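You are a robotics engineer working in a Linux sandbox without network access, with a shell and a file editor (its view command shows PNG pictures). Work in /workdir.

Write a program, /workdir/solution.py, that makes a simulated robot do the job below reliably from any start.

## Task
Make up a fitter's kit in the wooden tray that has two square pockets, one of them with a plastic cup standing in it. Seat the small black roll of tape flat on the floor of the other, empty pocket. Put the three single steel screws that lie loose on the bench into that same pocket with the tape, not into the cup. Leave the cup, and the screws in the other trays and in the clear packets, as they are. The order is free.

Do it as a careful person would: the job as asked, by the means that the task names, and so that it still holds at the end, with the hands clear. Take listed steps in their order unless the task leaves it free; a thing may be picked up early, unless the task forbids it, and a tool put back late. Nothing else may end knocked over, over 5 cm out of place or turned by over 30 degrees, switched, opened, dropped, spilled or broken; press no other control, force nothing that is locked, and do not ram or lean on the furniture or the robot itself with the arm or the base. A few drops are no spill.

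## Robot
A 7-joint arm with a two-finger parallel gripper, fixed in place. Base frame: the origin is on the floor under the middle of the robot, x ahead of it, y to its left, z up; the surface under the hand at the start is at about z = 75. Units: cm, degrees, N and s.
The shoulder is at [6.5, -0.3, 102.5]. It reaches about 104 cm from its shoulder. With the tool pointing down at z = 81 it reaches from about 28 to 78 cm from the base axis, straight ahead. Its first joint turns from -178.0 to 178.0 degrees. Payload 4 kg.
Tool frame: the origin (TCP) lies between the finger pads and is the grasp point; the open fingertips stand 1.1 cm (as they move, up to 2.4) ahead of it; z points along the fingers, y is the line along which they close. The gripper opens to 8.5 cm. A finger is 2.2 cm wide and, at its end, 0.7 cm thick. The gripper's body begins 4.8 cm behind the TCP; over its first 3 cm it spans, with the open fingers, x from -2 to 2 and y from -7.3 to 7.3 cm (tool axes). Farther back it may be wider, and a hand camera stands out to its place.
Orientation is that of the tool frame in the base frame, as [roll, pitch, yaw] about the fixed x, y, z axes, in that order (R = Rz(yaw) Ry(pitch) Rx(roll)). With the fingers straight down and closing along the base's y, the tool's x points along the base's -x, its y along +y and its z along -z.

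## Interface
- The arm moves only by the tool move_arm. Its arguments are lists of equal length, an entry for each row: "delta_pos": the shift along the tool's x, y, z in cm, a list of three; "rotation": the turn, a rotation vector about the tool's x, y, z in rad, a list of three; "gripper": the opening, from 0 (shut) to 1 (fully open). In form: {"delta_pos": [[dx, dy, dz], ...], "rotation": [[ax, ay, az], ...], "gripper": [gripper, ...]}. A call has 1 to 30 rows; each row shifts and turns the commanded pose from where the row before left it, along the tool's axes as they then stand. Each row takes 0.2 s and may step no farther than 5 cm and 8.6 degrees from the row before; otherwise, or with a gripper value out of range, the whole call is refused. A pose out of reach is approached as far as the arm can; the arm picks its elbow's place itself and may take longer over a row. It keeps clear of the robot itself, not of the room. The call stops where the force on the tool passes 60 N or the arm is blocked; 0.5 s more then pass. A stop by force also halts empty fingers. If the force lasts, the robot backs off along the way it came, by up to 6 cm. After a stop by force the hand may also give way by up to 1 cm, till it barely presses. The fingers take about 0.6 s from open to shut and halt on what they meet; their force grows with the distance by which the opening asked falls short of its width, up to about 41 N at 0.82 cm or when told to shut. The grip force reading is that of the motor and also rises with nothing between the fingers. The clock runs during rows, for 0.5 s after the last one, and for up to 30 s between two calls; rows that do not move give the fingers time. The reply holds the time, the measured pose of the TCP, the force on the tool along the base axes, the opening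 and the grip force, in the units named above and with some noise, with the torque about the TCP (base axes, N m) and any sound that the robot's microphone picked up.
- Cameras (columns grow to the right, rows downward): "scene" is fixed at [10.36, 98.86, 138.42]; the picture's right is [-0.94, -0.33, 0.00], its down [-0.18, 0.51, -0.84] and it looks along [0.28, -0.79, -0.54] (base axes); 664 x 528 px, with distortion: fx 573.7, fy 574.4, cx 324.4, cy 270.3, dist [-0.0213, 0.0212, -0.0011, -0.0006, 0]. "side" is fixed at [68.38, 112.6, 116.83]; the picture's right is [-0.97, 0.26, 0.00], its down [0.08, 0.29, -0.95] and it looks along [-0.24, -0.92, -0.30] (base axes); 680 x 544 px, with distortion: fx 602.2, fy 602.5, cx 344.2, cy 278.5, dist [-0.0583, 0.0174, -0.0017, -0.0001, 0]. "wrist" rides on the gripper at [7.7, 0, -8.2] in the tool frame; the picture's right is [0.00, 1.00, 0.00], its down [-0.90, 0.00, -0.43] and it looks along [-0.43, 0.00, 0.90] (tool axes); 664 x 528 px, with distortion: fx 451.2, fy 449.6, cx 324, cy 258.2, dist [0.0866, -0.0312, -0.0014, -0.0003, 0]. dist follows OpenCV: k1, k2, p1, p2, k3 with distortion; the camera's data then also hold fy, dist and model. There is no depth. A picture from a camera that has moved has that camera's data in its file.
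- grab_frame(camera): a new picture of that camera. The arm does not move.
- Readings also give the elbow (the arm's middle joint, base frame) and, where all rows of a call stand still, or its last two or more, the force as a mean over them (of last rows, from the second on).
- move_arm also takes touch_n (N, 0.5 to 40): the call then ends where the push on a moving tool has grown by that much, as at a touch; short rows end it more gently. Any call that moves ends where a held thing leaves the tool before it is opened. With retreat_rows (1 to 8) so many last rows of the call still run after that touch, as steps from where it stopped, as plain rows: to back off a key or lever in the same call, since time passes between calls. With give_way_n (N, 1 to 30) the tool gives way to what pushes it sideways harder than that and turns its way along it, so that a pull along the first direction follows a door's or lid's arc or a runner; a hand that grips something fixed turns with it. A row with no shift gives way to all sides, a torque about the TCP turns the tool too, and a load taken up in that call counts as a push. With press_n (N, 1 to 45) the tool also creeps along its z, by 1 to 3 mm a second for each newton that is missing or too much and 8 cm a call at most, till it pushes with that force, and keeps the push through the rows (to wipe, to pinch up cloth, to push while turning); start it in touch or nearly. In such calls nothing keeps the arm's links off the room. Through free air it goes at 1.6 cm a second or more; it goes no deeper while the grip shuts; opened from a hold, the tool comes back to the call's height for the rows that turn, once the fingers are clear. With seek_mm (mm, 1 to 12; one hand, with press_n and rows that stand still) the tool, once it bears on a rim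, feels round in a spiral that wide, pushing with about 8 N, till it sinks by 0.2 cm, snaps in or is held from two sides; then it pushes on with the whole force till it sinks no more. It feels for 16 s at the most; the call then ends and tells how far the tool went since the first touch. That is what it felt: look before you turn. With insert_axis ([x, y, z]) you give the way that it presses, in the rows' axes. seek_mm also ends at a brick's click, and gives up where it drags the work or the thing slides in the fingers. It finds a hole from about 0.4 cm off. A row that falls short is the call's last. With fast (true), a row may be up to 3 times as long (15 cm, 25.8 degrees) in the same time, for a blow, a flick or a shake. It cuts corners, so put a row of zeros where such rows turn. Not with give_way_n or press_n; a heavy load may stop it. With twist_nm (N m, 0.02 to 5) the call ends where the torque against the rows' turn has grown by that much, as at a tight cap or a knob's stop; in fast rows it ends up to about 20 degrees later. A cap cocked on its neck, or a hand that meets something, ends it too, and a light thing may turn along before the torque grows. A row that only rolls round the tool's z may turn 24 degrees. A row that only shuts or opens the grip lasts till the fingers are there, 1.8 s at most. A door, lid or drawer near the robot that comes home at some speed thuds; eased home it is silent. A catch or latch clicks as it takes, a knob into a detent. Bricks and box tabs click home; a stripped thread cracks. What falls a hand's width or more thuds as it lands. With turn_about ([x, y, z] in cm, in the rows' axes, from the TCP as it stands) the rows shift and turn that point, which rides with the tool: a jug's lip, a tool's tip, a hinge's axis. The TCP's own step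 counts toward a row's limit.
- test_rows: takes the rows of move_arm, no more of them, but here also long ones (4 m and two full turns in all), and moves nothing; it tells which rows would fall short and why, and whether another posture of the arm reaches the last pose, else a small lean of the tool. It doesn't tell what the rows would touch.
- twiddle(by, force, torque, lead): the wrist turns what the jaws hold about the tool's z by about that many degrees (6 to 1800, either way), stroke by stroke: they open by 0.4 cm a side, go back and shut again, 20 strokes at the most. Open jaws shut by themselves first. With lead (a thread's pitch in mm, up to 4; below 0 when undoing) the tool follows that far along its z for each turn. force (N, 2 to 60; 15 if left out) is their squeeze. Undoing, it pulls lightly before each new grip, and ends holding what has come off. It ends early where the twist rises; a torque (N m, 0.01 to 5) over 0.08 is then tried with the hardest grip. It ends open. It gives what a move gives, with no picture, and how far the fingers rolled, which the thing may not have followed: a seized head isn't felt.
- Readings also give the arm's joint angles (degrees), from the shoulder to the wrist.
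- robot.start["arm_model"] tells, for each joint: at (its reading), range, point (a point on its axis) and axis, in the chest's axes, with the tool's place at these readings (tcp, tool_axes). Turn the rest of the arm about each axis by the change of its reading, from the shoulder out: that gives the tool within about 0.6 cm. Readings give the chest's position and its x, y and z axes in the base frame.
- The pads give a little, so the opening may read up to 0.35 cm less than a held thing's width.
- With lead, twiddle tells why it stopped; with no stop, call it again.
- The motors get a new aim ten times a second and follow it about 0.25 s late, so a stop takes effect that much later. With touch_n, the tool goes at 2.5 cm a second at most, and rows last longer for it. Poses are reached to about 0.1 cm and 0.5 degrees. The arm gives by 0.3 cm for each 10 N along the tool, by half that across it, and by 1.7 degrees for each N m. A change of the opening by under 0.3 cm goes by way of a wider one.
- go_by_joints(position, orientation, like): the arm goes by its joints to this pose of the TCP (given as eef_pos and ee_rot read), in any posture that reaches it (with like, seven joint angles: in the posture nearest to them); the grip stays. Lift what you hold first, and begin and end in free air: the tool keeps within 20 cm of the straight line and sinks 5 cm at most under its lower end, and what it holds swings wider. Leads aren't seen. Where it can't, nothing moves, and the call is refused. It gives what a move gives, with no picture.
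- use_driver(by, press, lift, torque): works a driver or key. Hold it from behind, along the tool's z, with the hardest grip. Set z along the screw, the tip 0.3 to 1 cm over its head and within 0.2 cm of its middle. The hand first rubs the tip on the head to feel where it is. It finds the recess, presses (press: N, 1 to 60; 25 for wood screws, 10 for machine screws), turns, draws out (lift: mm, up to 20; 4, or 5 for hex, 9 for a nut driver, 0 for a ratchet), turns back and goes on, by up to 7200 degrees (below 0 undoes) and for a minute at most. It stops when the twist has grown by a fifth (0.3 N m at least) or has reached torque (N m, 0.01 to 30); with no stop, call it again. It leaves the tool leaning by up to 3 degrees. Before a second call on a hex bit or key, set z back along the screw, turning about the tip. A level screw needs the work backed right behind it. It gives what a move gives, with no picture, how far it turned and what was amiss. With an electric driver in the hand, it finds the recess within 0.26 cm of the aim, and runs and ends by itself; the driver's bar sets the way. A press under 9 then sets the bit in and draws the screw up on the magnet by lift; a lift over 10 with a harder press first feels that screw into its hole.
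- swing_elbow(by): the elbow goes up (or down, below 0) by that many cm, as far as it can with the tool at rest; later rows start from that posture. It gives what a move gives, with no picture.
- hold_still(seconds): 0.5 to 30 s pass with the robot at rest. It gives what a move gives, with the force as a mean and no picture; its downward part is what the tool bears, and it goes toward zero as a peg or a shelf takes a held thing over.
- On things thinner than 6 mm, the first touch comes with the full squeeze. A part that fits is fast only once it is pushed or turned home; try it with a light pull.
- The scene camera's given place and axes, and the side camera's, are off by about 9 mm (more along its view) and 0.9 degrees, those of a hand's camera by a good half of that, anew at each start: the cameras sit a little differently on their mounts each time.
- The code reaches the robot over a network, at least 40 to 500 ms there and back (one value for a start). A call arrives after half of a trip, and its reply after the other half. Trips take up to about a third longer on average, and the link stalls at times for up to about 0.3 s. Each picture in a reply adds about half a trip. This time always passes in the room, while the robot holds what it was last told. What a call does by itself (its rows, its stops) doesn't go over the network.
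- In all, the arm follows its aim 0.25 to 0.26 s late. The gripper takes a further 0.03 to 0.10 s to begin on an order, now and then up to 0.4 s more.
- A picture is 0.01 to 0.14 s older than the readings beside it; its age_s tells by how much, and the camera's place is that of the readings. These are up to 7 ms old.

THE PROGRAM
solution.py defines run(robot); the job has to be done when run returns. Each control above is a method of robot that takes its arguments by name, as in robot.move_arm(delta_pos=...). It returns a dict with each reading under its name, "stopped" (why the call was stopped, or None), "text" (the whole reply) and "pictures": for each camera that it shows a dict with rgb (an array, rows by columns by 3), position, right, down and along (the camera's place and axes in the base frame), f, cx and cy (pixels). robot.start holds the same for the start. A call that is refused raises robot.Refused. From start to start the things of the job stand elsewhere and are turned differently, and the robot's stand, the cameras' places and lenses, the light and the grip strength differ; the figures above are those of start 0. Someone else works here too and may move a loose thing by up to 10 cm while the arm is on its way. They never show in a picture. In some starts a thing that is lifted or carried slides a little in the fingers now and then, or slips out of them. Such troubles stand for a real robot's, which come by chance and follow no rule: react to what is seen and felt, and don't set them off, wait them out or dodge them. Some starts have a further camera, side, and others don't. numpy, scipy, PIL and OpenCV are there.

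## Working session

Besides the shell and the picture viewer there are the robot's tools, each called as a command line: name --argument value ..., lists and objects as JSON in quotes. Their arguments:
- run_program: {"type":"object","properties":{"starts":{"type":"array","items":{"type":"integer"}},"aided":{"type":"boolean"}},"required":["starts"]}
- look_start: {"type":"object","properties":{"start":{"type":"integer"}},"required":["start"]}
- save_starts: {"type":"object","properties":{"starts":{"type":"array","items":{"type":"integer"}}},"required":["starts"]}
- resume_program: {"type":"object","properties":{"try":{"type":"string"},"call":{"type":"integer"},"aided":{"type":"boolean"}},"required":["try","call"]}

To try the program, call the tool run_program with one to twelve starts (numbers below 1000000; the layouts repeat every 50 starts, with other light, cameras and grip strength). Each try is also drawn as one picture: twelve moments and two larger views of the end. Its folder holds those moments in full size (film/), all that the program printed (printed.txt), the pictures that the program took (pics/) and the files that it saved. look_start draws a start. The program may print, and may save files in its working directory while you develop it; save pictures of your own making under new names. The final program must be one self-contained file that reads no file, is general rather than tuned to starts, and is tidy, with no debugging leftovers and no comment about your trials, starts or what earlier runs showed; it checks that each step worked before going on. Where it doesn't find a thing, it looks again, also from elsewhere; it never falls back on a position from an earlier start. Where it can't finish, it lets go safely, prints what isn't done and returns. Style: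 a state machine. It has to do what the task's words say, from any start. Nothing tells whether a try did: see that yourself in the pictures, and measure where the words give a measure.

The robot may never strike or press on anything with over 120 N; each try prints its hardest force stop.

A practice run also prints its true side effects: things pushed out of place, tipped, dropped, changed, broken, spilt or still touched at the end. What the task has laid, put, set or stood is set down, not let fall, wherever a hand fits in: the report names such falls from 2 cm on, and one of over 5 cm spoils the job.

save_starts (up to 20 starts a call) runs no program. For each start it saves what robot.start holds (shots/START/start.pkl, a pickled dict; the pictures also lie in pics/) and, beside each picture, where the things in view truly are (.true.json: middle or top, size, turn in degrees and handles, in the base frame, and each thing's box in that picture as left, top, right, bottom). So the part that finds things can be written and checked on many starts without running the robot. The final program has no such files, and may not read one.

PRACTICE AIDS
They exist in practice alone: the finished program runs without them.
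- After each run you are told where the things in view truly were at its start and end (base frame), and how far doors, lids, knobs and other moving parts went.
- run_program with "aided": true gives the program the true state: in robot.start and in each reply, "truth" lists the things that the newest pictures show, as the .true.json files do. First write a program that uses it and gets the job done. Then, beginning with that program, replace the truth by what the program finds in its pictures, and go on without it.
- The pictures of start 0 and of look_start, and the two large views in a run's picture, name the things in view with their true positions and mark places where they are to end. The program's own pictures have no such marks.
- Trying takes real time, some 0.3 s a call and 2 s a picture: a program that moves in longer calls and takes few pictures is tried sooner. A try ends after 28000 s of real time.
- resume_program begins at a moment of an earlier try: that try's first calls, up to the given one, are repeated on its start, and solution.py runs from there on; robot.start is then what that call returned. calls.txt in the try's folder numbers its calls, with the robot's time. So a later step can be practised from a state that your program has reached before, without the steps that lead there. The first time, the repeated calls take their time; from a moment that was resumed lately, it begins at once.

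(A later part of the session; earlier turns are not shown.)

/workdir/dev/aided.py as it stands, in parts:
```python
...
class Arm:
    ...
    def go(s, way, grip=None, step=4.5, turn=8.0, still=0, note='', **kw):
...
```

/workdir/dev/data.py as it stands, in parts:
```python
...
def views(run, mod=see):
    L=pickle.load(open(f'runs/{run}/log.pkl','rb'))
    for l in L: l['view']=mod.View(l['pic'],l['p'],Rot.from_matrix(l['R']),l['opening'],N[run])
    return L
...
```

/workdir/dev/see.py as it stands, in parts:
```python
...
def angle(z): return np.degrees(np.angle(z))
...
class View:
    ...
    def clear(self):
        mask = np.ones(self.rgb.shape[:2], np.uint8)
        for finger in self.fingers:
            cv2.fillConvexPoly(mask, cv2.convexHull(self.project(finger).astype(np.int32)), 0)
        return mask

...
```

Create /workdir/dev/core.py:
```python
"""Make up a fitter's kit: the roll of tape and the three loose screws go into the tray's empty pocket.

The job is a state machine (class Job): each state is a method that returns the next one.
Units are cm, degrees and N. A place on the bench is a complex number, x + iy in the base frame.
Heights are counted from the level, the top of the mat that covers most of the bench.
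"""
from collections import namedtuple

import cv2
import numpy as np
from scipy.ndimage import map_coordinates, maximum_filter
from scipy.optimize import least_squares, minimize
from scipy.signal import fftconvolve
from scipy.spatial.transform import Rotation, Slerp

# The robot.
BASE_AXIS = 6 + 0j
SHOULDER_HEIGHT = 102.5
WRIST_TO_TCP = 30.95
SHORTEST_STRETCH, LONGEST_STRETCH = 27.0, 71.4
FULL_OPENING = 8.5
FINGER_HALF_WIDTH = 1.1
UP = np.array([0.0, 0.0, 1.0])

# The things.
ROUGH_LEVEL = 75.2
SCREW_COUNT = 3
TAPE_RADIUS, HOLE_RADIUS, TAPE_HEIGHT = 2.4, 1.33, 1.8
POCKET_HALF, WALL, TRAY_BACK = 4.33, 0.78, 13.0
FLOOR_HEIGHT, RIM_HEIGHT = 0.5, 5.5
CUP_RADIUS, CUP_HEIGHT = 3.1, 8.0

# Heights of the fingertips.
HOVER_HEIGHT, CARRY_HEIGHT, AIM_HEIGHT, LOOK_HEIGHT = 3.3, 7.6, 10.3, 11.8

# Openings: to go round a thing, to hold it, the range that shows it is held, and to let it go.
Grip = namedtuple('Grip', 'round hold least most release')
TAPE_GRIP = Grip(6.8, 3.8, 4.35, 5.2, 5.3)
SCREW_GRIP = Grip(2.9, 1.6, 1.7, 2.1, 2.3)

# Stations for the hand's camera: radius, bearing, height, tilt and spin of the tool.
OVERVIEW = [(66, 62, 33, 30, 0), (42, 62, 37, 25, 0), (48, 36, 37, 25, 0), (66, 10, 35, 36, 0)]
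SLANTED = [(72, 10, 21, 25, -60), (66, 14, 21, 45, 0), (58, 32, 24, 20, 45)]
FARTHER = [(60, 50, 26, 28, 0), (76, 72, 26, 35, 0), (55, 88, 33, 25, 0), (36, 52, 24, 10, 0),
           (42, 5, 37, 25, 0), (70, 36, 33, 36, 0), (60, -25, 35, 33, 0)]

Tray = namedtuple('Tray', 'place heading score cup')
Sighting = namedtuple('Sighting', 'place heading score fresh', defaults=[False])


# ---------------------------------------------------------------- geometry

def turn(degrees):
    return np.exp(1j * np.radians(degrees))


def wrap(degrees, span=360):
    return (degrees + span / 2) % span - span / 2


def point(place, z):
    return np.stack([np.real(place), np.imag(place), np.broadcast_to(z, np.shape(place))], -1)


def place_of(p):
    return p[..., 0] + 1j * p[..., 1]


def radius(place):
    return abs(place - BASE_AXIS)


def bearing(place):
    return np.angle(place - BASE_AXIS, deg=True)


def polar(distance, degrees):
    return BASE_AXIS + distance * turn(degrees)


def tip_ahead(opening):
    """How far the fingertips stand ahead of the TCP; they swing on an arc as they shut."""
    return np.sqrt(5.75 ** 2 - (opening / 2 - 0.55) ** 2) - 3.3


def lean(heading, tilt, spin=0):
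    """Fingers down and tilted toward the heading; with no spin they shut across that heading."""
    upright = Rotation.from_euler('xyz', [180, 0, heading + spin], degrees=True)
    return Rotation.from_rotvec(np.radians(tilt) * point(turn(heading - 90), 0)) * upright


def tip_pose(place, z, rotation, opening):
    """The pose of the TCP that puts the middle of the fingertips at this place and height."""
    return point(place, z) - tip_ahead(opening) * rotation.apply(UP), rotation


def stretch(pose):
    """The distance from the shoulder to the wrist."""
    wrist = pose[0] - WRIST_TO_TCP * pose[1].apply(UP)
    return np.hypot(radius(place_of(wrist)) - 0.5, wrist[2] - SHOULDER_HEIGHT)


def least_tilt(place, z, heading, at_least=0):
    """The smallest tilt toward the heading with which the fingertips get there, or None."""
    for tilt in range(at_least, 48):
        if SHORTEST_STRETCH <= stretch(tip_pose(place, z, lean(heading, tilt), 1.8)) <= LONGEST_STRETCH:
            return tilt
    return None


# ---------------------------------------------------------------- pictures

class View:
    """A picture of the hand's camera. The mount is that camera's error: a shift and a rotation vector."""

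    def __init__(self, picture, tcp, rotation, opening, mount):
        self.rgb, self.mount = picture['rgb'], mount
        self.lens = np.array([[picture['f'], 0, picture['cx']],
                              [0, picture.get('fy', picture['f']), picture['cy']], [0, 0, 1.0]])
        self.distortion = np.array(picture.get('dist', np.zeros(5)), float)
        self.origin = np.array(picture['position'], float)
        self.axes = Rotation.from_matrix(np.array([picture[k] for k in ('right', 'down', 'along')]).T).as_matrix()
        end, inner = tip_ahead(opening) + 0.1, opening / 2 - 0.1
        pad = [(1.25, inner + y, z) for y, z in ((0, end), (0.95, end), (2, end - 2.6), (2.3, -4.8), (0, -4.8))]
        links = [(2, inner + y, z) for y in (0.3, 4.6) for z in (end - 4.6, -4.8)]
        self.fingers = [tcp + rotation.apply([(k * x, side * y, z) for x, y, z in part for k in (-1, 1)])
                        for part in (pad, links) for side in (-1, 1)]

    def camera(self):
        return (self.origin + self.axes @ self.mount[:3],
                self.axes @ Rotation.from_rotvec(self.mount[3:]).as_matrix())

    def rays(self, pixels):
        xy = cv2.undistortPoints(np.array(pixels, float).reshape(-1, 1, 2), self.lens, self.distortion)[:, 0]
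        return np.c_[xy, np.ones(len(xy))]

    def land(self, rays, z):
        """Where these rays of the camera meet the level plane z."""
        origin, axes = self.camera()
        rays = rays @ axes.T
        return place_of(origin + rays * (z - origin[2]) / np.minimum(rays[:, 2:], -0.5))

    def project(self, points):
        origin, axes = self.camera()
        local = (points - origin) @ axes
        x, y = (local[..., k] / np.maximum(local[..., 2], 0.1) for k in (0, 1))
        r2 = np.minimum(x * x + y * y, 1.5)
        k1, k2, p1, p2, k3 = self.distortion
        gain = 1 + r2 * (k1 + r2 * (k2 + r2 * k3))
        u = x * gain + 2 * p1 * x * y + p2 * (r2 + 2 * x * x)
        v = y * gain + 2 * p2 * x * y + p1 * (r2 + 2 * y * y)
        return np.stack([u, v], -1) * self.lens.diagonal()[:2] + self.lens[:2, 2]

    def unhidden(self):
        """The pixels that the fingers don't cover."""
        mask = np.ones(self.rgb.shape[:2], np.uint8)
        for part in self.fingers:
            cv2.fillConvexPoly(mask, cv2.convexHull(self.project(part).astype(np.int32)), 0)
        return mask

    def bounds(self, z):
        rows, columns = self.rgb.shape[:2]
        corners = self.land(self.rays([(0, 0), (columns, 0), (0, rows), (columns, rows)]), z)
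        return complex(corners.real.min(), corners.imag.min()), complex(corners.real.max(), corners.imag.max())


def around(place, half):
    return place - half * (1 + 1j), place + half * (1 + 1j)


class Plan:
    """A view laid flat on the level plane z, with so many pixels to the cm."""

    def __init__(self, view, z, scale, bounds=None):
        low, high = bounds or view.bounds(z)
        self.scale = scale
        self.places = np.arange(low.real, high.real, 1 / scale)[:, None] + 1j * np.arange(low.imag, high.imag, 1 / scale)
        pixels = view.project(point(self.places, z)).astype(np.float32)
        self.rgb = cv2.remap(view.rgb, pixels, None, cv2.INTER_LINEAR, borderMode=cv2.BORDER_REPLICATE)
        self.seen = cv2.remap(view.unhidden(), pixels, None, cv2.INTER_NEAREST)

    def tones(self, blur):
        """Colours on a log scale, so that differences don't depend on the light."""
        return np.log(cv2.GaussianBlur(self.rgb.astype(np.float32), (0, 0), blur * self.scale) + 20)

    def edges(self, power, blur, faint):
        """Directions of the edges as complex numbers: signed with power 1, regardless of sign with power 2."""
        dx, dy = np.gradient(self.tones(blur), 1 / self.scale, axis=(0, 1))
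        slope = (dx + 1j * dy) ** power
        return slope.mean(2) / (np.abs(slope).mean(2) + faint ** power) * self.seen

    def sample(self, field, places):
        index = (places - self.places[0, 0]) * self.scale
        return map_coordinates(field, [index.real, index.imag], order=1)

    def sweep(self, field, offsets, weights=1.0):
        """For every place, the weighted mean of the field at these offsets from it."""
        half = int(np.abs(offsets).max() * self.scale) + 2
        kernel = np.zeros((2 * half + 1, 2 * half + 1), np.asarray(weights).dtype)
        index = np.rint(half * (1 + 1j) - offsets * self.scale)
        np.add.at(kernel, (index.real.astype(int), index.imag.astype(int)), weights / len(offsets))
        return fftconvolve(field, kernel, 'same').real

    def peaks(self, score, least, apart, most):
        found = np.nonzero((score >= maximum_filter(score, int(apart * self.scale) | 1)) & (score > least))
        return sorted(zip(*found), key=lambda at: -score[at])[:most]


def circle(size):
    return size * turn(np.arange(0, 360, 3.75))


def refine(score, place, heading, step):
    """The nearby place and heading with the best score, and that score."""
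    start = np.array([place.real, place.imag, heading])
    options = dict(initial_simplex=np.vstack([start, start + np.diag([step, step, 3])]), xatol=0.01, fatol=1e-4)
    best = minimize(lambda x: -score(complex(x[0], x[1]), x[2]), start, method='Nelder-Mead', options=options)
    return complex(best.x[0], best.x[1]), best.x[2], -best.fun


def calibrate(views, mount):
    """Set the mount so that a spot seen from several stations lands on one place.

    Returns the level on which those spots lie and how many of them agree.
    """
    sift, features, pairs = cv2.SIFT_create(2500, contrastThreshold=0.02), [], []
    mount[:] = 0
    for view in views:
        keys, looks = sift.detectAndCompute(cv2.cvtColor(view.rgb, cv2.COLOR_RGB2GRAY), view.unhidden())
        if len(keys) < 10:
            continue
        rays = view.rays([key.pt for key in keys])
        for other, other_rays, other_looks in features:
            matches = [a for a, b in cv2.BFMatcher().knnMatch(looks, other_looks, k=2) if a.distance < 0.8 * b.distance]
            mine, theirs = rays[[m.queryIdx for m in matches]], other_rays[[m.trainIdx for m in matches]]
            near = np.abs(view.land(mine, ROUGH_LEVEL) - other.land(theirs, ROUGH_LEVEL)) < 3
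            pairs.append((view, mine[near], other, theirs[near]))
        features.append((view, rays, looks))
    if not pairs:
        return ROUGH_LEVEL, 0

    def gaps(x):
        mount[:], z = x[:6], ROUGH_LEVEL + x[6]
        return np.concatenate([a.land(a_rays, z) - b.land(b_rays, z) for a, a_rays, b, b_rays in pairs])

    x, spread = np.zeros(7), np.array([0.5, 0.5, 0.5, 0.012, 0.012, 0.012, 0.5])
    for scale in (1, 0.5, 0.25, 0.12, 0.06, 0.04, 0.04):
        weights = scale / (scale ** 2 + np.abs(gaps(x)) ** 2)
        x = least_squares(lambda y: np.r_[(gaps(y) * weights).view(float), y / spread], x, x_scale=spread).x
    return ROUGH_LEVEL + x[6], np.sum(np.abs(gaps(x)) < 0.1)


def tray_outline():
    """Points on the edges of the tray's rim, from the empty pocket's middle, with normals toward the pale wood."""
    middle = POCKET_HALF + WALL / 2
    rails = [(-POCKET_HALF + side * middle * 1j, TRAY_BACK + side * middle * 1j) for side in (-1, 1)]
    rails += [(side * middle - POCKET_HALF * 1j, side * middle + POCKET_HALF * 1j) for side in (-1, 1)]
    offsets, normals = [], []
    for a, b in rails:
        line = np.linspace(a, b, int(abs(b - a) * 4))
        for outward in np.array([1j, -1j]) * (b - a) / abs(b - a):
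            offsets.append(line + outward * WALL / 2)
            normals.append(np.full(len(line), -outward))
    return np.concatenate(offsets), np.concatenate(normals)


def fit_tray(view, level, place, heading):
    """Fit the rim near a rough pose, and rate the cup's rim in the pocket behind."""
    offsets, normals = tray_outline()
    plan = Plan(view, level + RIM_HEIGHT, 12, around(place, 16))
    for blur in (0.25, 0.08):
        field = plan.edges(1, blur, 0.55)
        place, heading, score = refine(
            lambda p, h: np.mean(plan.sample(field, p + offsets * turn(h)) / (normals * turn(h))).real, place, heading, 0.2)
    score /= max(0.5, plan.sample(plan.seen, place + offsets * turn(heading)).mean())
    behind = place + (POCKET_HALF + WALL + TRAY_BACK) / 2 * turn(heading)
    plan = Plan(view, level + CUP_HEIGHT, 10, around(behind, 5.5))
    cup = plan.sweep(plan.edges(2, 0.1, 0.3), circle(CUP_RADIUS), circle(1) ** -2).max()
    return Tray(place, wrap(heading), score, cup)


def find_tray(views, level):
    """The empty pocket of the tray that has the cup in its other pocket, or None."""
    offsets, normals = tray_outline()
    headings, found = np.arange(0, 360, 4), []
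    for view in views:
        plan = Plan(view, level + RIM_HEIGHT, 4)
        field = plan.edges(1, 0.2, 0.35)
        scores = np.array([plan.sweep(field, offsets * turn(h), 1 / (normals * turn(h))) for h in headings])
        found += [fit_tray(view, level, plan.places[at], headings[scores.argmax(0)[at]])
                  for at in plan.peaks(scores.max(0), 0.25, 3, 3)]
    found = [tray for tray in found if tray.score > 0.6 and tray.cup > 0.65]
    return max(found, key=lambda tray: tray.score + tray.cup, default=None)


def find_tapes(view, z, bounds=None):
    """Rings with the tape's outer and inner edge whose top lies at z, the best first."""
    plan = Plan(view, z, 14, bounds)
    soft, sharp = plan.edges(2, 0.09, 0.11), plan.edges(2, 0.07, 0.45)
    rings, weights = [circle(TAPE_RADIUS), circle(HOLE_RADIUS)], circle(1) ** -2
    score = np.min([plan.sweep(soft, ring, weights) for ring in rings], 0)
    fit = lambda p, _: sum(np.mean(plan.sample(sharp, p + ring) * weights).real for ring in rings)
    return [Sighting(refine(fit, plan.places[at], 0, 0.1)[0], 0, score[at]) for at in plan.peaks(score, 0.3, 3, 3)]


def steel_map(plan):
    """How much whiter or greyer than its ground each spot is, and how much it differs from it at all."""
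    here = plan.tones(0.035)
    ground = np.log(cv2.medianBlur(plan.rgb, 19) + np.float32(20))
    whiter = here.min(2) - ground.min(2)
    greyer = np.ptp(ground, axis=2) - np.ptp(here, axis=2)
    unshaded = np.clip(2 - 2 * (ground.max(2) - here.max(2)), 0, 1)
    steel = np.maximum(np.maximum(whiter, 1.2 * greyer * unshaded), 0)
    return steel / (steel + 0.5), np.abs(here - ground).mean(2)


def change_map(plan, earlier):
    """How far each spot's colour is from all that an earlier plan shows close to it."""
    now, before = plan.tones(0.05), earlier.tones(0.05)
    before += np.median((now - before)[plan.seen & earlier.seen > 0], 0)
    change = np.full(now.shape[:2], np.inf, np.float32)
    for shift in [(a, b) for a in (-3, -1, 0, 1, 3) for b in (-3, -1, 0, 1, 3)]:
        change = np.minimum(change, np.linalg.norm(now - np.roll(before, shift, (0, 1)), axis=2))
    return change * earlier.seen


def find_screws(view, z, bounds=None, earlier=None):
    """Lone bars of a screw's size at the height z, the best first.

    They are told by their steel colour or, given an earlier view from the same station, by being new.
    """
    bounds = bounds or view.bounds(z)
    plan = Plan(view, z, 14, bounds)
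    if earlier:
        clutter = change_map(plan, Plan(earlier, z, 14, bounds))
        signal = clutter / (clutter + 0.15)
    else:
        signal, clutter = steel_map(plan)
    piece = (np.linspace(-0.27, 0.27, 7)[:, None] + np.array([-0.07j, 0, 0.07j])).ravel()
    thirds = np.array([-0.58, 0, 0.58])
    beside = np.r_[thirds + 0.6j, thirds - 0.6j, -1.4, 1.4]
    headings, scores = np.arange(0, 180, 12), []
    for heading in headings:
        mean = plan.sweep(signal, piece * turn(heading)).astype(np.float32)
        on, off = ([np.roll(mean, (-round(d.real), -round(d.imag)), (0, 1)) for d in offsets * turn(heading) * plan.scale]
                   for offsets in (thirds, beside))
        scores.append((np.min(on, 0) + np.mean(on, 0)) / 2 - np.max(off, 0))
    score = np.max(scores, 0) - 3 * plan.sweep(clutter, np.r_[circle(1.3), circle(1.6), circle(1.9)])
    score *= cv2.erode(plan.seen, np.ones((15, 15), np.uint8))
    best = np.argmax(scores, 0)

    body = (thirds[:, None] + piece).ravel()
    halo = np.r_[body + 0.45j, body - 0.45j, np.tile(np.r_[piece / 2 - 1.12, piece / 2 + 1.12], 2)]
    signal, tone = cv2.GaussianBlur(signal, (0, 0), 0.8), plan.tones(0.1).mean(2)
    mean_of = lambda field, offsets, p, h: plan.sample(field, p + offsets * turn(h)).mean()
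    found = []
    for at in plan.peaks(score, 0.02, 1.5, 12):
        place, heading, _ = refine(lambda p, h: mean_of(signal, body, p, h) - mean_of(signal, halo, p, h),
                                   plan.places[at], headings[best[at]], 0.1)
        left, right = (mean_of(tone, body + side, place, heading) for side in (0.7j, -0.7j))
        on_an_edge = 0 if earlier else 0.2 * abs(left - right)
        found.append(Sighting(place, heading, score[at] - on_an_edge, bool(earlier)))
    return sorted(found, key=lambda screw: -screw.score)


def rate_lanes(view, level, place, headings, length):
    """For each heading, the share of a lane through the place that doesn't look like the ground there."""
    plan = Plan(view, level, 5, around(place, length + 6))
    tones = plan.tones(0.3)
    ground = np.median(tones[np.abs(plan.places - place) < 2], 0)
    foreign = np.where(plan.seen, np.abs(tones - ground).max(2) > 0.45, 0.3)
    lane = (np.arange(-length - 2, 3, 0.4)[:, None] + 1j * np.arange(-2.4, 2.5, 0.4)).ravel()
    return [plan.sample(foreign, place + lane * turn(heading)).mean() for heading in headings]


# ---------------------------------------------------------------- the hand

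class Hindered(Exception):
    """A move through free air didn't get where it should."""


class Dropped(Exception):
    """The held thing has left the fingers."""


class Hand:
    def __init__(self, robot):
        self.robot, self.asked, self.load, self.mount = robot, FULL_OPENING, None, np.zeros(6)
        self.read(robot.start)

    def read(self, reply):
        self.tcp = np.array(reply['eef_pos'], float)
        self.rotation = Rotation.from_euler('xyz', reply['ee_rot'], degrees=True)
        self.opening, self.stopped = reply['opening'], reply.get('stopped')
        if self.load and self.opening < self.load.least:
            self.load = None
            raise Dropped

    @property
    def tip(self):
        return self.tcp + tip_ahead(self.opening) * self.rotation.apply(UP)

    def send(self, poses, step, rests=0, **options):
        """Go through these poses in straight lines, till the end or a stop."""
        shifts, turns, tcp, rotation = [], [], self.tcp, self.rotation
        for goal, facing in poses:
            twist = (rotation.inv() * facing).as_rotvec()
            rows = int(max(np.linalg.norm(goal - tcp) / step, np.degrees(np.linalg.norm(twist)) / 8)) + 1
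            for _ in range(rows):
                shifts.append(rotation.inv().apply((goal - tcp) / rows).tolist())
                turns.append((twist / rows).tolist())
                rotation = rotation * Rotation.from_rotvec(twist / rows)
            tcp = goal
        shifts, turns = shifts + [[0, 0, 0]] * rests, turns + [[0, 0, 0]] * rests
        for first in range(0, len(shifts), 30):
            part = slice(first, first + 30)
            self.read(self.robot.move_arm(delta_pos=shifts[part], rotation=turns[part],
                                          gripper=[self.asked / FULL_OPENING] * len(shifts[part]), **options))
            if self.stopped:
                break

    def move(self, *poses, step=4.0):
        """Go through free air and check the arrival."""
        for _ in range(3):
            self.send(poses, step)
            if np.linalg.norm(self.tcp - poses[-1][0]) < 0.8:
                return
            poses = poses[np.argmin([np.linalg.norm(self.tcp - pose[0]) for pose in poses]):]
            if self.stopped and not self.load:
                break
        raise Hindered

    def feel(self, pose, step):
        """Go gently toward the pose and stop at a touch."""
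        self.send([pose], step, touch_n=2.5)

    def rise(self, z):
        """Bring the fingertips up to z, drawing in as far as the reach asks."""
        if self.tip[2] < z - 0.3:
            tcp = self.tcp + (z - self.tip[2]) * UP
            while stretch((tcp, self.rotation)) > LONGEST_STRETCH and radius(place_of(tcp)) > 40:
                tcp -= point(0.5 * turn(bearing(place_of(tcp))), 0)
            self.move((tcp, self.rotation), step=2.5)

    def swing(self, pose, step=4.0):
        """Go to the pose on an arc round the base."""
        start, end = (np.array([radius(place_of(p)), bearing(place_of(p)), p[2]]) for p in (self.tcp, pose[0]))
        facing = Slerp([0, 1], Rotation.concatenate([self.rotation, pose[1]]))
        count = int(abs(end[1] - start[1]) / 10) + 1
        stages = [(start + (end - start) * share, facing(share)) for share in np.linspace(0, 1, count + 1)[1:]]
        self.move(*[(point(polar(r, b), z), rotation) for (r, b, z), rotation in stages], step=step)

    def unfold(self, pose):
        """Go to the pose with the elbow up and the last joint in the middle of its range."""
        try:
            self.read(self.robot.go_by_joints(
                position=pose[0].tolist(), orientation=pose[1].as_euler('xyz', degrees=True).tolist(),
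                like=[float(bearing(place_of(pose[0]))), 15, 0, 85, 0, 55, 0]))
        except self.robot.Refused:
            self.swing(pose)

    def set_opening(self, opening):
        self.asked = opening
        self.send([(self.tcp, self.rotation)], 1, rests=2)

    def take(self, grip):
        """Shut the fingers, and tell whether what they hold has the right width."""
        self.set_opening(grip.hold)
        self.load = grip if grip.least < self.opening < grip.most else None
        return self.load is not None

    def release(self):
        grip, self.load, self.asked = self.load, None, self.load.release
        self.send([(self.tcp + 0.1 * UP, self.rotation)], 1, rests=2)
        return grip

    def look(self):
        """Let the arm settle and take a picture."""
        self.read(self.robot.hold_still(seconds=0.8))
        picture = self.robot.grab_frame(camera='wrist')['pictures']['wrist']
        return View(picture, self.tcp, self.rotation, self.opening, self.mount)


# ---------------------------------------------------------------- the job

class Job:
    def __init__(self, robot):
        self.hand = Hand(robot)
        self.level = ROUGH_LEVEL
        self.first_views = {}       # station -> the first view from there
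        self.tray = None
        self.pocket_view = None     # the pocket as it was last seen from above
        self.tape_in_pocket = None  # where the tape is seated
        self.screws_in_pocket = 0
        self.sightings = []         # where the kind of thing that is next may lie, the best first
        self.dismissed = []         # places that turned out to hold no such thing
        self.target = self.target_view = self.lost_at = None
        self.tilt = self.tape_offset = 0
        self.searches = self.misses = self.drags = self.balks = self.hindrances = 0

    def run(self):
        state = self.survey
        for _ in range(250):
            try:
                state = state()
            except Dropped:
                state = self.after_drop
            except (Hindered, self.hand.robot.Refused):
                state = self.after_hindrance
            if state is None:
                break
        self.finish()

    @property
    def tape_is_next(self):
        return self.tape_in_pocket is None

    def in_tray_frame(self, place):
        return (place - self.tray.place) / turn(self.tray.heading)

    def in_pocket(self, place, margin=0.0):
        local = self.in_tray_frame(place)
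        return np.maximum(np.abs(np.real(local)), np.abs(np.imag(local))) < POCKET_HALF + margin

    def in_tray(self, place):
        local = self.in_tray_frame(place)
        return -POCKET_HALF - WALL < local.real < TRAY_BACK + WALL and abs(local.imag) < POCKET_HALF + WALL

    def pocket_pose(self, along, height, tilt, opening):
        """A pose on the tray's middle line; along counts from the pocket's middle toward the cup."""
        place = self.tray.place + along * turn(self.tray.heading)
        way = bearing(self.tray.place)
        heading = way + wrap(self.tray.heading - way, 90)
        return tip_pose(place, self.level + height, lean(heading, tilt), opening)

    def pocket_tilt(self, along):
        """The least tilt with which the hand gets in and out of the pocket there."""
        for tilt in range(6, 32):
            if stretch(self.pocket_pose(along, CARRY_HEIGHT, tilt, 1.8)) <= LONGEST_STRETCH:
                return tilt
        raise Hindered

    def go_over(self, pose, opening=FULL_OPENING):
        self.hand.rise(self.level + AIM_HEIGHT)
        self.hand.asked = opening
        self.hand.swing(pose)

    def visit(self, stations):
        """Take a view from each station."""
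        self.hand.rise(self.level + 22)
        self.hand.asked, views = FULL_OPENING, {}
        for station in stations:
            distance, way, height, tilt, spin = station
            pose = point(polar(distance, way), ROUGH_LEVEL + height), lean(way, tilt, spin)
            if not views:
                self.hand.unfold(pose)
            self.hand.swing(pose)
            views[station] = self.hand.look()
            self.first_views.setdefault(station, views[station])
        return views

    def detect(self, view, bounds=None, earlier=None):
        """Sightings of the kind of thing that is next, as far as they can be meant."""
        if self.tape_is_next:
            found = find_tapes(view, self.level + TAPE_HEIGHT - 0.1, bounds)
        else:
            found = [s for s in find_screws(view, self.level + 0.1, bounds, earlier) if not self.in_tray(s.place)]
        return [s for s in found if all(abs(s.place - place) > 1 for place in self.dismissed)
                and least_tilt(s.place, self.level + LOOK_HEIGHT, bearing(s.place)) is not None]

    def list_sightings(self, views):
        found = []
        for station, view in views.items():
            found += self.detect(view)
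            if not self.tape_is_next and self.first_views[station] is not view:
                found += self.detect(view, earlier=self.first_views[station])
        least = 0.5 if self.tape_is_next else 0.22
        near_loss = lambda s: 0.2 * (s.fresh and self.lost_at is not None and abs(s.place - self.lost_at) < 8)
        self.sightings = []
        for sighting in sorted(found, key=lambda s: -s.score - near_loss(s)):
            if sighting.score + near_loss(sighting) / 2 > least - 0.03 * self.searches \
                    and all(abs(sighting.place - other.place) > 1.2 for other in self.sightings):
                self.sightings.append(sighting)

    # The states.

    def survey(self):
        """Look the bench over, calibrate the camera, and find the tray and the tape."""
        for stations in (OVERVIEW + SLANTED, FARTHER):
            self.visit(stations)
            self.level, agreeing = calibrate(list(self.first_views.values()), self.hand.mount)
            self.tray = find_tray(self.first_views.values(), self.level)
            if self.tray and agreeing > 100:
                self.list_sightings(self.first_views)
                return self.choose
        print('The tray with the cup was not found.')
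        return None

    def search(self):
        """Look for the next thing afresh, from more stations if that was in vain before."""
        if self.searches == 3:
            return None
        self.list_sightings(self.visit(OVERVIEW + (SLANTED + FARTHER if self.searches else [])))
        self.searches += 1
        return self.choose

    def choose(self):
        if not self.tape_is_next and self.screws_in_pocket == SCREW_COUNT:
            return None
        if not self.sightings:
            return self.search
        self.target = self.sightings.pop(0)
        self.misses = self.drags = self.balks = 0
        return self.inspect

    def inspect(self):
        """Measure the target from close above, and decide how to take it."""
        expected, way = self.target, bearing(self.target.place)
        if self.tape_is_next and self.in_pocket(expected.place):
            return self.check_pocket
        if self.misses > 5 or self.drags > 9:
            self.dismissed.append(expected.place)
            return self.choose
        place, z = expected.place - 2 * turn(way), self.level + LOOK_HEIGHT
        tilt = least_tilt(place, z, way, 20 if radius(place) > 40 else 8)
        self.go_over(tip_pose(place, z, lean(way, tilt or 0), FULL_OPENING))
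        self.target_view = self.hand.look()
        found = self.detect(self.target_view, around(expected.place, 12))
        sure, likely = (0.55, 0.35) if self.tape_is_next else (0.22, 0.02 if expected.fresh else 0.12)
        found = [s for s in found if s.score > (likely if abs(s.place - expected.place) < 0.8 else sure)]
        nearest = min(found, key=lambda s: abs(s.place - expected.place), default=None)
        if nearest and abs(nearest.place - expected.place) < (0.8 if expected.fresh else 12):
            self.target = nearest._replace(fresh=expected.fresh)
            self.sightings = [s for s in self.sightings if abs(s.place - nearest.place) > 1.2]
            if abs(nearest.place - expected.place) > 5:
                return self.inspect
        elif not expected.fresh or self.misses or self.drags:
            self.lost_at = expected.place
            if self.misses or self.drags or expected.score > sure + 0.08:
                return self.search
            self.dismissed.append(expected.place)
            return self.choose
        if self.tape_is_next:
            return self.grip_tape
        too_far = least_tilt(self.target.place, self.level + HOVER_HEIGHT, way) != 0
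        return self.drag_screw if (too_far and self.drags < 7) or (self.misses in (2, 4) and not self.drags) else self.pinch_screw

    def grip_tape(self):
        """Grip the roll from outside, tilted as the hand will be in the pocket. Each miss tries another way round."""
        place, way = self.target.place, bearing(self.target.place)
        options = [(way + swerve, least_tilt(place, self.level + HOVER_HEIGHT + 1, way + swerve, self.pocket_tilt(-0.8)))
                   for swerve in (0, -45, 45, -80, 80)]
        options = [(heading, tilt) for heading, tilt in options if tilt is not None]
        if not options:
            self.dismissed.append(place)
            return self.choose
        heading, self.tilt = options[self.misses % len(options)]
        pose_at = lambda height: tip_pose(place + 0.5 * turn(heading), self.level + height,
                                          lean(heading, self.tilt), 2 * TAPE_RADIUS)
        self.hand.asked = TAPE_GRIP.round
        self.hand.move(pose_at(HOVER_HEIGHT + 1))
        self.hand.feel(pose_at(0.8), 0.5)
        astride = self.hand.tcp[2] < pose_at(1.3 + 0.3 * self.misses)[0][2]
        return self.lift(astride and self.hand.take(TAPE_GRIP), TAPE_GRIP, pose_at(HOVER_HEIGHT + 1))

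    def pinch_screw(self):
        """Feel for the ground and pinch the screw from end to end, which needs only a light grip."""
        place, way = self.target.place, bearing(self.target.place)
        tilt = least_tilt(place, self.level + HOVER_HEIGHT, way) or 0
        rotation = lean(way, tilt, wrap(self.target.heading + 90 - way, 180))
        pose_at = lambda height: tip_pose(place, self.level + height, rotation, SCREW_GRIP.round)
        self.hand.asked = SCREW_GRIP.round
        self.hand.move(pose_at(HOVER_HEIGHT))
        self.hand.feel(pose_at(0.8), 0.5)
        if not self.hand.stopped:
            self.hand.feel(pose_at(-0.8), 0.2)
        grounded = self.hand.tip[2] < self.level + (1.2 if self.target.fresh else 0.5) + 0.03 * tilt
        if grounded and self.misses % 2:
            self.hand.send([(self.hand.tcp - 0.15 * UP, self.hand.rotation)], 0.2)
        return self.lift(grounded and self.hand.take(SCREW_GRIP), SCREW_GRIP, pose_at(HOVER_HEIGHT))

    def lift(self, held, grip, pose):
        """Come up with the thing, or without it to try again."""
        if not held:
            self.misses += 1
            self.hand.set_opening(grip.round)
        self.hand.move(pose, step=1.5)
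        return self.carry if held else self.inspect

    def drag_screw(self):
        """Draw a screw along a free lane with the shut fingertips, to where the upright hand can pinch it."""
        place, way = self.target.place, bearing(self.target.place)
        length = np.clip(radius(place) - 68.5, 2.5, 8)
        options = [(way + swerve, least_tilt(place + 3 * turn(way + swerve), self.level + HOVER_HEIGHT, way + swerve))
                   for swerve in (0, -15, 15, -30, 30, -50, 50)]
        options = [(heading, tilt) for heading, tilt in options if tilt is not None]
        self.drags += 1
        if not options:
            return self.pinch_screw
        costs = rate_lanes(self.target_view, self.level, place, [heading for heading, _ in options], length)
        heading, tilt = options[np.argmin(costs + 0.001 * np.abs([heading - way for heading, _ in options]))]
        rotation, ahead = lean(heading, tilt), turn(heading)
        to_middle = FINGER_HALF_WIDTH * rotation.apply([1, 0, 0])
        pose_at = lambda height: tip_pose(place + 1.8 * ahead + place_of(to_middle),
                                          self.level + height + to_middle[2], rotation, 0.1)
        self.hand.asked = 0.1
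        self.hand.move(pose_at(HOVER_HEIGHT - 0.6))
        self.hand.feel(pose_at(0.8), 0.5)
        if not self.hand.stopped:
            self.hand.feel(pose_at(-0.8), 0.2)
        if self.hand.tcp[2] < pose_at(0.5)[0][2]:
            self.hand.send([(self.hand.tcp - point((length + 1.2) * ahead, 0), rotation)], 0.6, press_n=2)
            self.target = self.target._replace(place=place - length * ahead, fresh=False)
        else:
            self.drags += 3
        self.hand.move((self.hand.tcp + point(0.6 * ahead, 2), rotation), step=1.5)
        return self.inspect

    def release_spot(self):
        """Where along the tray the fingertips let go: the tape toward the near wall, the screws away from the tape."""
        if self.tape_is_next:
            return np.clip(-1.3 - self.tape_offset, -1.5, 0.5)
        return 2.9 - 0.2 * self.screws_in_pocket if self.in_tray_frame(self.tape_in_pocket).real < 1 else -1.2

    def carry(self):
        """Carry the thing low, round the base, to just short of the tray and then above it."""
        hand, opening = self.hand, self.hand.opening
        self.tape_offset = -0.5
        needed = self.pocket_tilt(self.release_spot())
        self.tilt = max(needed, min(self.tilt, 22)) if self.tape_is_next else needed
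        gate = self.pocket_pose(-13, CARRY_HEIGHT, self.tilt, opening)
        hand.rise(self.level + CARRY_HEIGHT)
        way = bearing(place_of(hand.tip))
        hand.move((point(polar(radius(place_of(gate[0])), way), gate[0][2]), lean(way, self.tilt)), step=3.5)
        hand.swing(gate, step=3.5)
        return self.aim

    def aim(self):
        """Make sure of where the tray is, and of how the tape sits in the fingers."""
        hand = self.hand
        hand.move(self.pocket_pose(-4, AIM_HEIGHT, self.tilt, hand.opening), step=3)
        view = hand.look()
        tray = fit_tray(view, self.level, self.tray.place, self.tray.heading)
        if tray.score < 0.5 or abs(tray.place - self.tray.place) > 1:
            hand.move(self.pocket_pose(-10, 24, 36, hand.opening))
            self.tray, self.pocket_view = find_tray([hand.look()], self.level) or self.tray, None
            self.balks += 1
            return self.aim if self.balks < 4 else None
        self.tray = tray
        if self.tape_is_next:
            tip = place_of(hand.tip)
            for tape in find_tapes(view, hand.tip[2] + 0.9, around(tip, 4.5))[:1]:
                self.tape_offset = ((tape.place - tip) / turn(tray.heading)).real
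        return self.set_down

    def set_down(self):
        """Go straight down into the pocket till something touches, and let go there."""
        hand, along = self.hand, self.release_spot()
        self.tilt = max(self.tilt, self.pocket_tilt(along))
        opening = hand.opening
        pose_at = lambda height: self.pocket_pose(along, height, self.tilt, opening)
        clearance = 0.8 if self.tape_is_next else 0.15 + FINGER_HALF_WIDTH * np.sin(np.radians(self.tilt))
        hand.move(pose_at(CARRY_HEIGHT), step=2)
        hand.feel(pose_at(FLOOR_HEIGHT + clearance), 0.5)
        short = hand.tip[2] - (self.level + FLOOR_HEIGHT + clearance)
        if short > 1.1 + 0.6 * self.balks or not self.in_pocket(place_of(hand.tip), -1):
            self.balks += 1
            hand.move(pose_at(CARRY_HEIGHT), step=2)
            return self.aim if self.balks < 4 else None
        hand.release()
        hand.move(pose_at(CARRY_HEIGHT), step=2)
        self.lost_at = self.tray.place
        return self.check_pocket

    def check_pocket(self):
        """Look into the pocket: is the tape flat on its floor, or has a screw come in?"""
        tilt = max(30, self.pocket_tilt(0))
        self.go_over(self.pocket_pose(-1.5, LOOK_HEIGHT + 1, tilt, FULL_OPENING))
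        view, earlier = self.hand.look(), self.pocket_view
        tray = fit_tray(view, self.level, self.tray.place, self.tray.heading)
        self.tray, self.pocket_view = tray if tray.score > 0.5 else self.tray, view
        floor, bounds = self.level + FLOOR_HEIGHT, around(self.tray.place, 6.5)
        if self.tape_is_next:
            seated = [t for t in find_tapes(view, floor + TAPE_HEIGHT, bounds) if t.score > 0.6 and self.in_pocket(t.place, -2)]
            if not seated:
                return self.search
            self.tape_in_pocket, self.dismissed, self.searches = seated[0].place, [], 0
            self.list_sightings(self.first_views)
            return self.choose
        plan = Plan(view, floor + 0.2, 14, bounds)
        new = change_map(plan, Plan(earlier, floor + 0.2, 14, bounds)) > 0.12 if earlier else steel_map(plan)[0] > 0.4
        if np.sum(new & self.in_pocket(plan.places)) < 0.04 * plan.scale ** 2:
            return self.search
        self.screws_in_pocket += 1
        self.searches, self.lost_at = 0, None
        return self.choose

    def after_drop(self):
        """Look for what has slipped out, beginning below the fingers."""
        self.lost_at, self.searches = place_of(self.hand.tip), 0
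        self.hand.rise(self.level + CARRY_HEIGHT)
        if self.in_pocket(self.lost_at, 2):
            return self.check_pocket
        self.target = Sighting(self.lost_at, 0, 1)
        self.misses = self.drags = self.balks = 0
        return self.inspect if self.tape_is_next or self.hand.tip[2] < self.level + HOVER_HEIGHT + 1 else self.search

    def after_hindrance(self):
        """Get clear and take up the job again."""
        self.hindrances += 1
        if self.hindrances > 4:
            return None
        self.hand.rise(self.level + LOOK_HEIGHT)
        if self.tray is None:
            return self.survey
        return self.carry if self.hand.load else self.search

    def finish(self):
        """Put back what is still held, take the hand clear, and tell what isn't done."""
        hand = self.hand
        try:
            if hand.load:
                place, way = self.target.place, bearing(self.target.place)
                rotation = lean(way, least_tilt(place, self.level + AIM_HEIGHT, way) or 0)
                self.go_over(tip_pose(place, self.level + AIM_HEIGHT, rotation, hand.opening), hand.asked)
                hand.feel(tip_pose(place, self.level, rotation, hand.opening), 0.4)
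                hand.release()
            hand.rise(self.level + 22)
        except (Dropped, Hindered, hand.robot.Refused):
            print('The hand could not be taken clear.')
        if self.tape_is_next:
            print('Not done: the tape is not seated in the pocket.')
        if self.screws_in_pocket < SCREW_COUNT:
            print(f'Not done: only {self.screws_in_pocket} of {SCREW_COUNT} screws are in the pocket.')


def run(robot):
    Job(robot).run()
```

```text
New file created successfully at /workdir/dev/core.py
```

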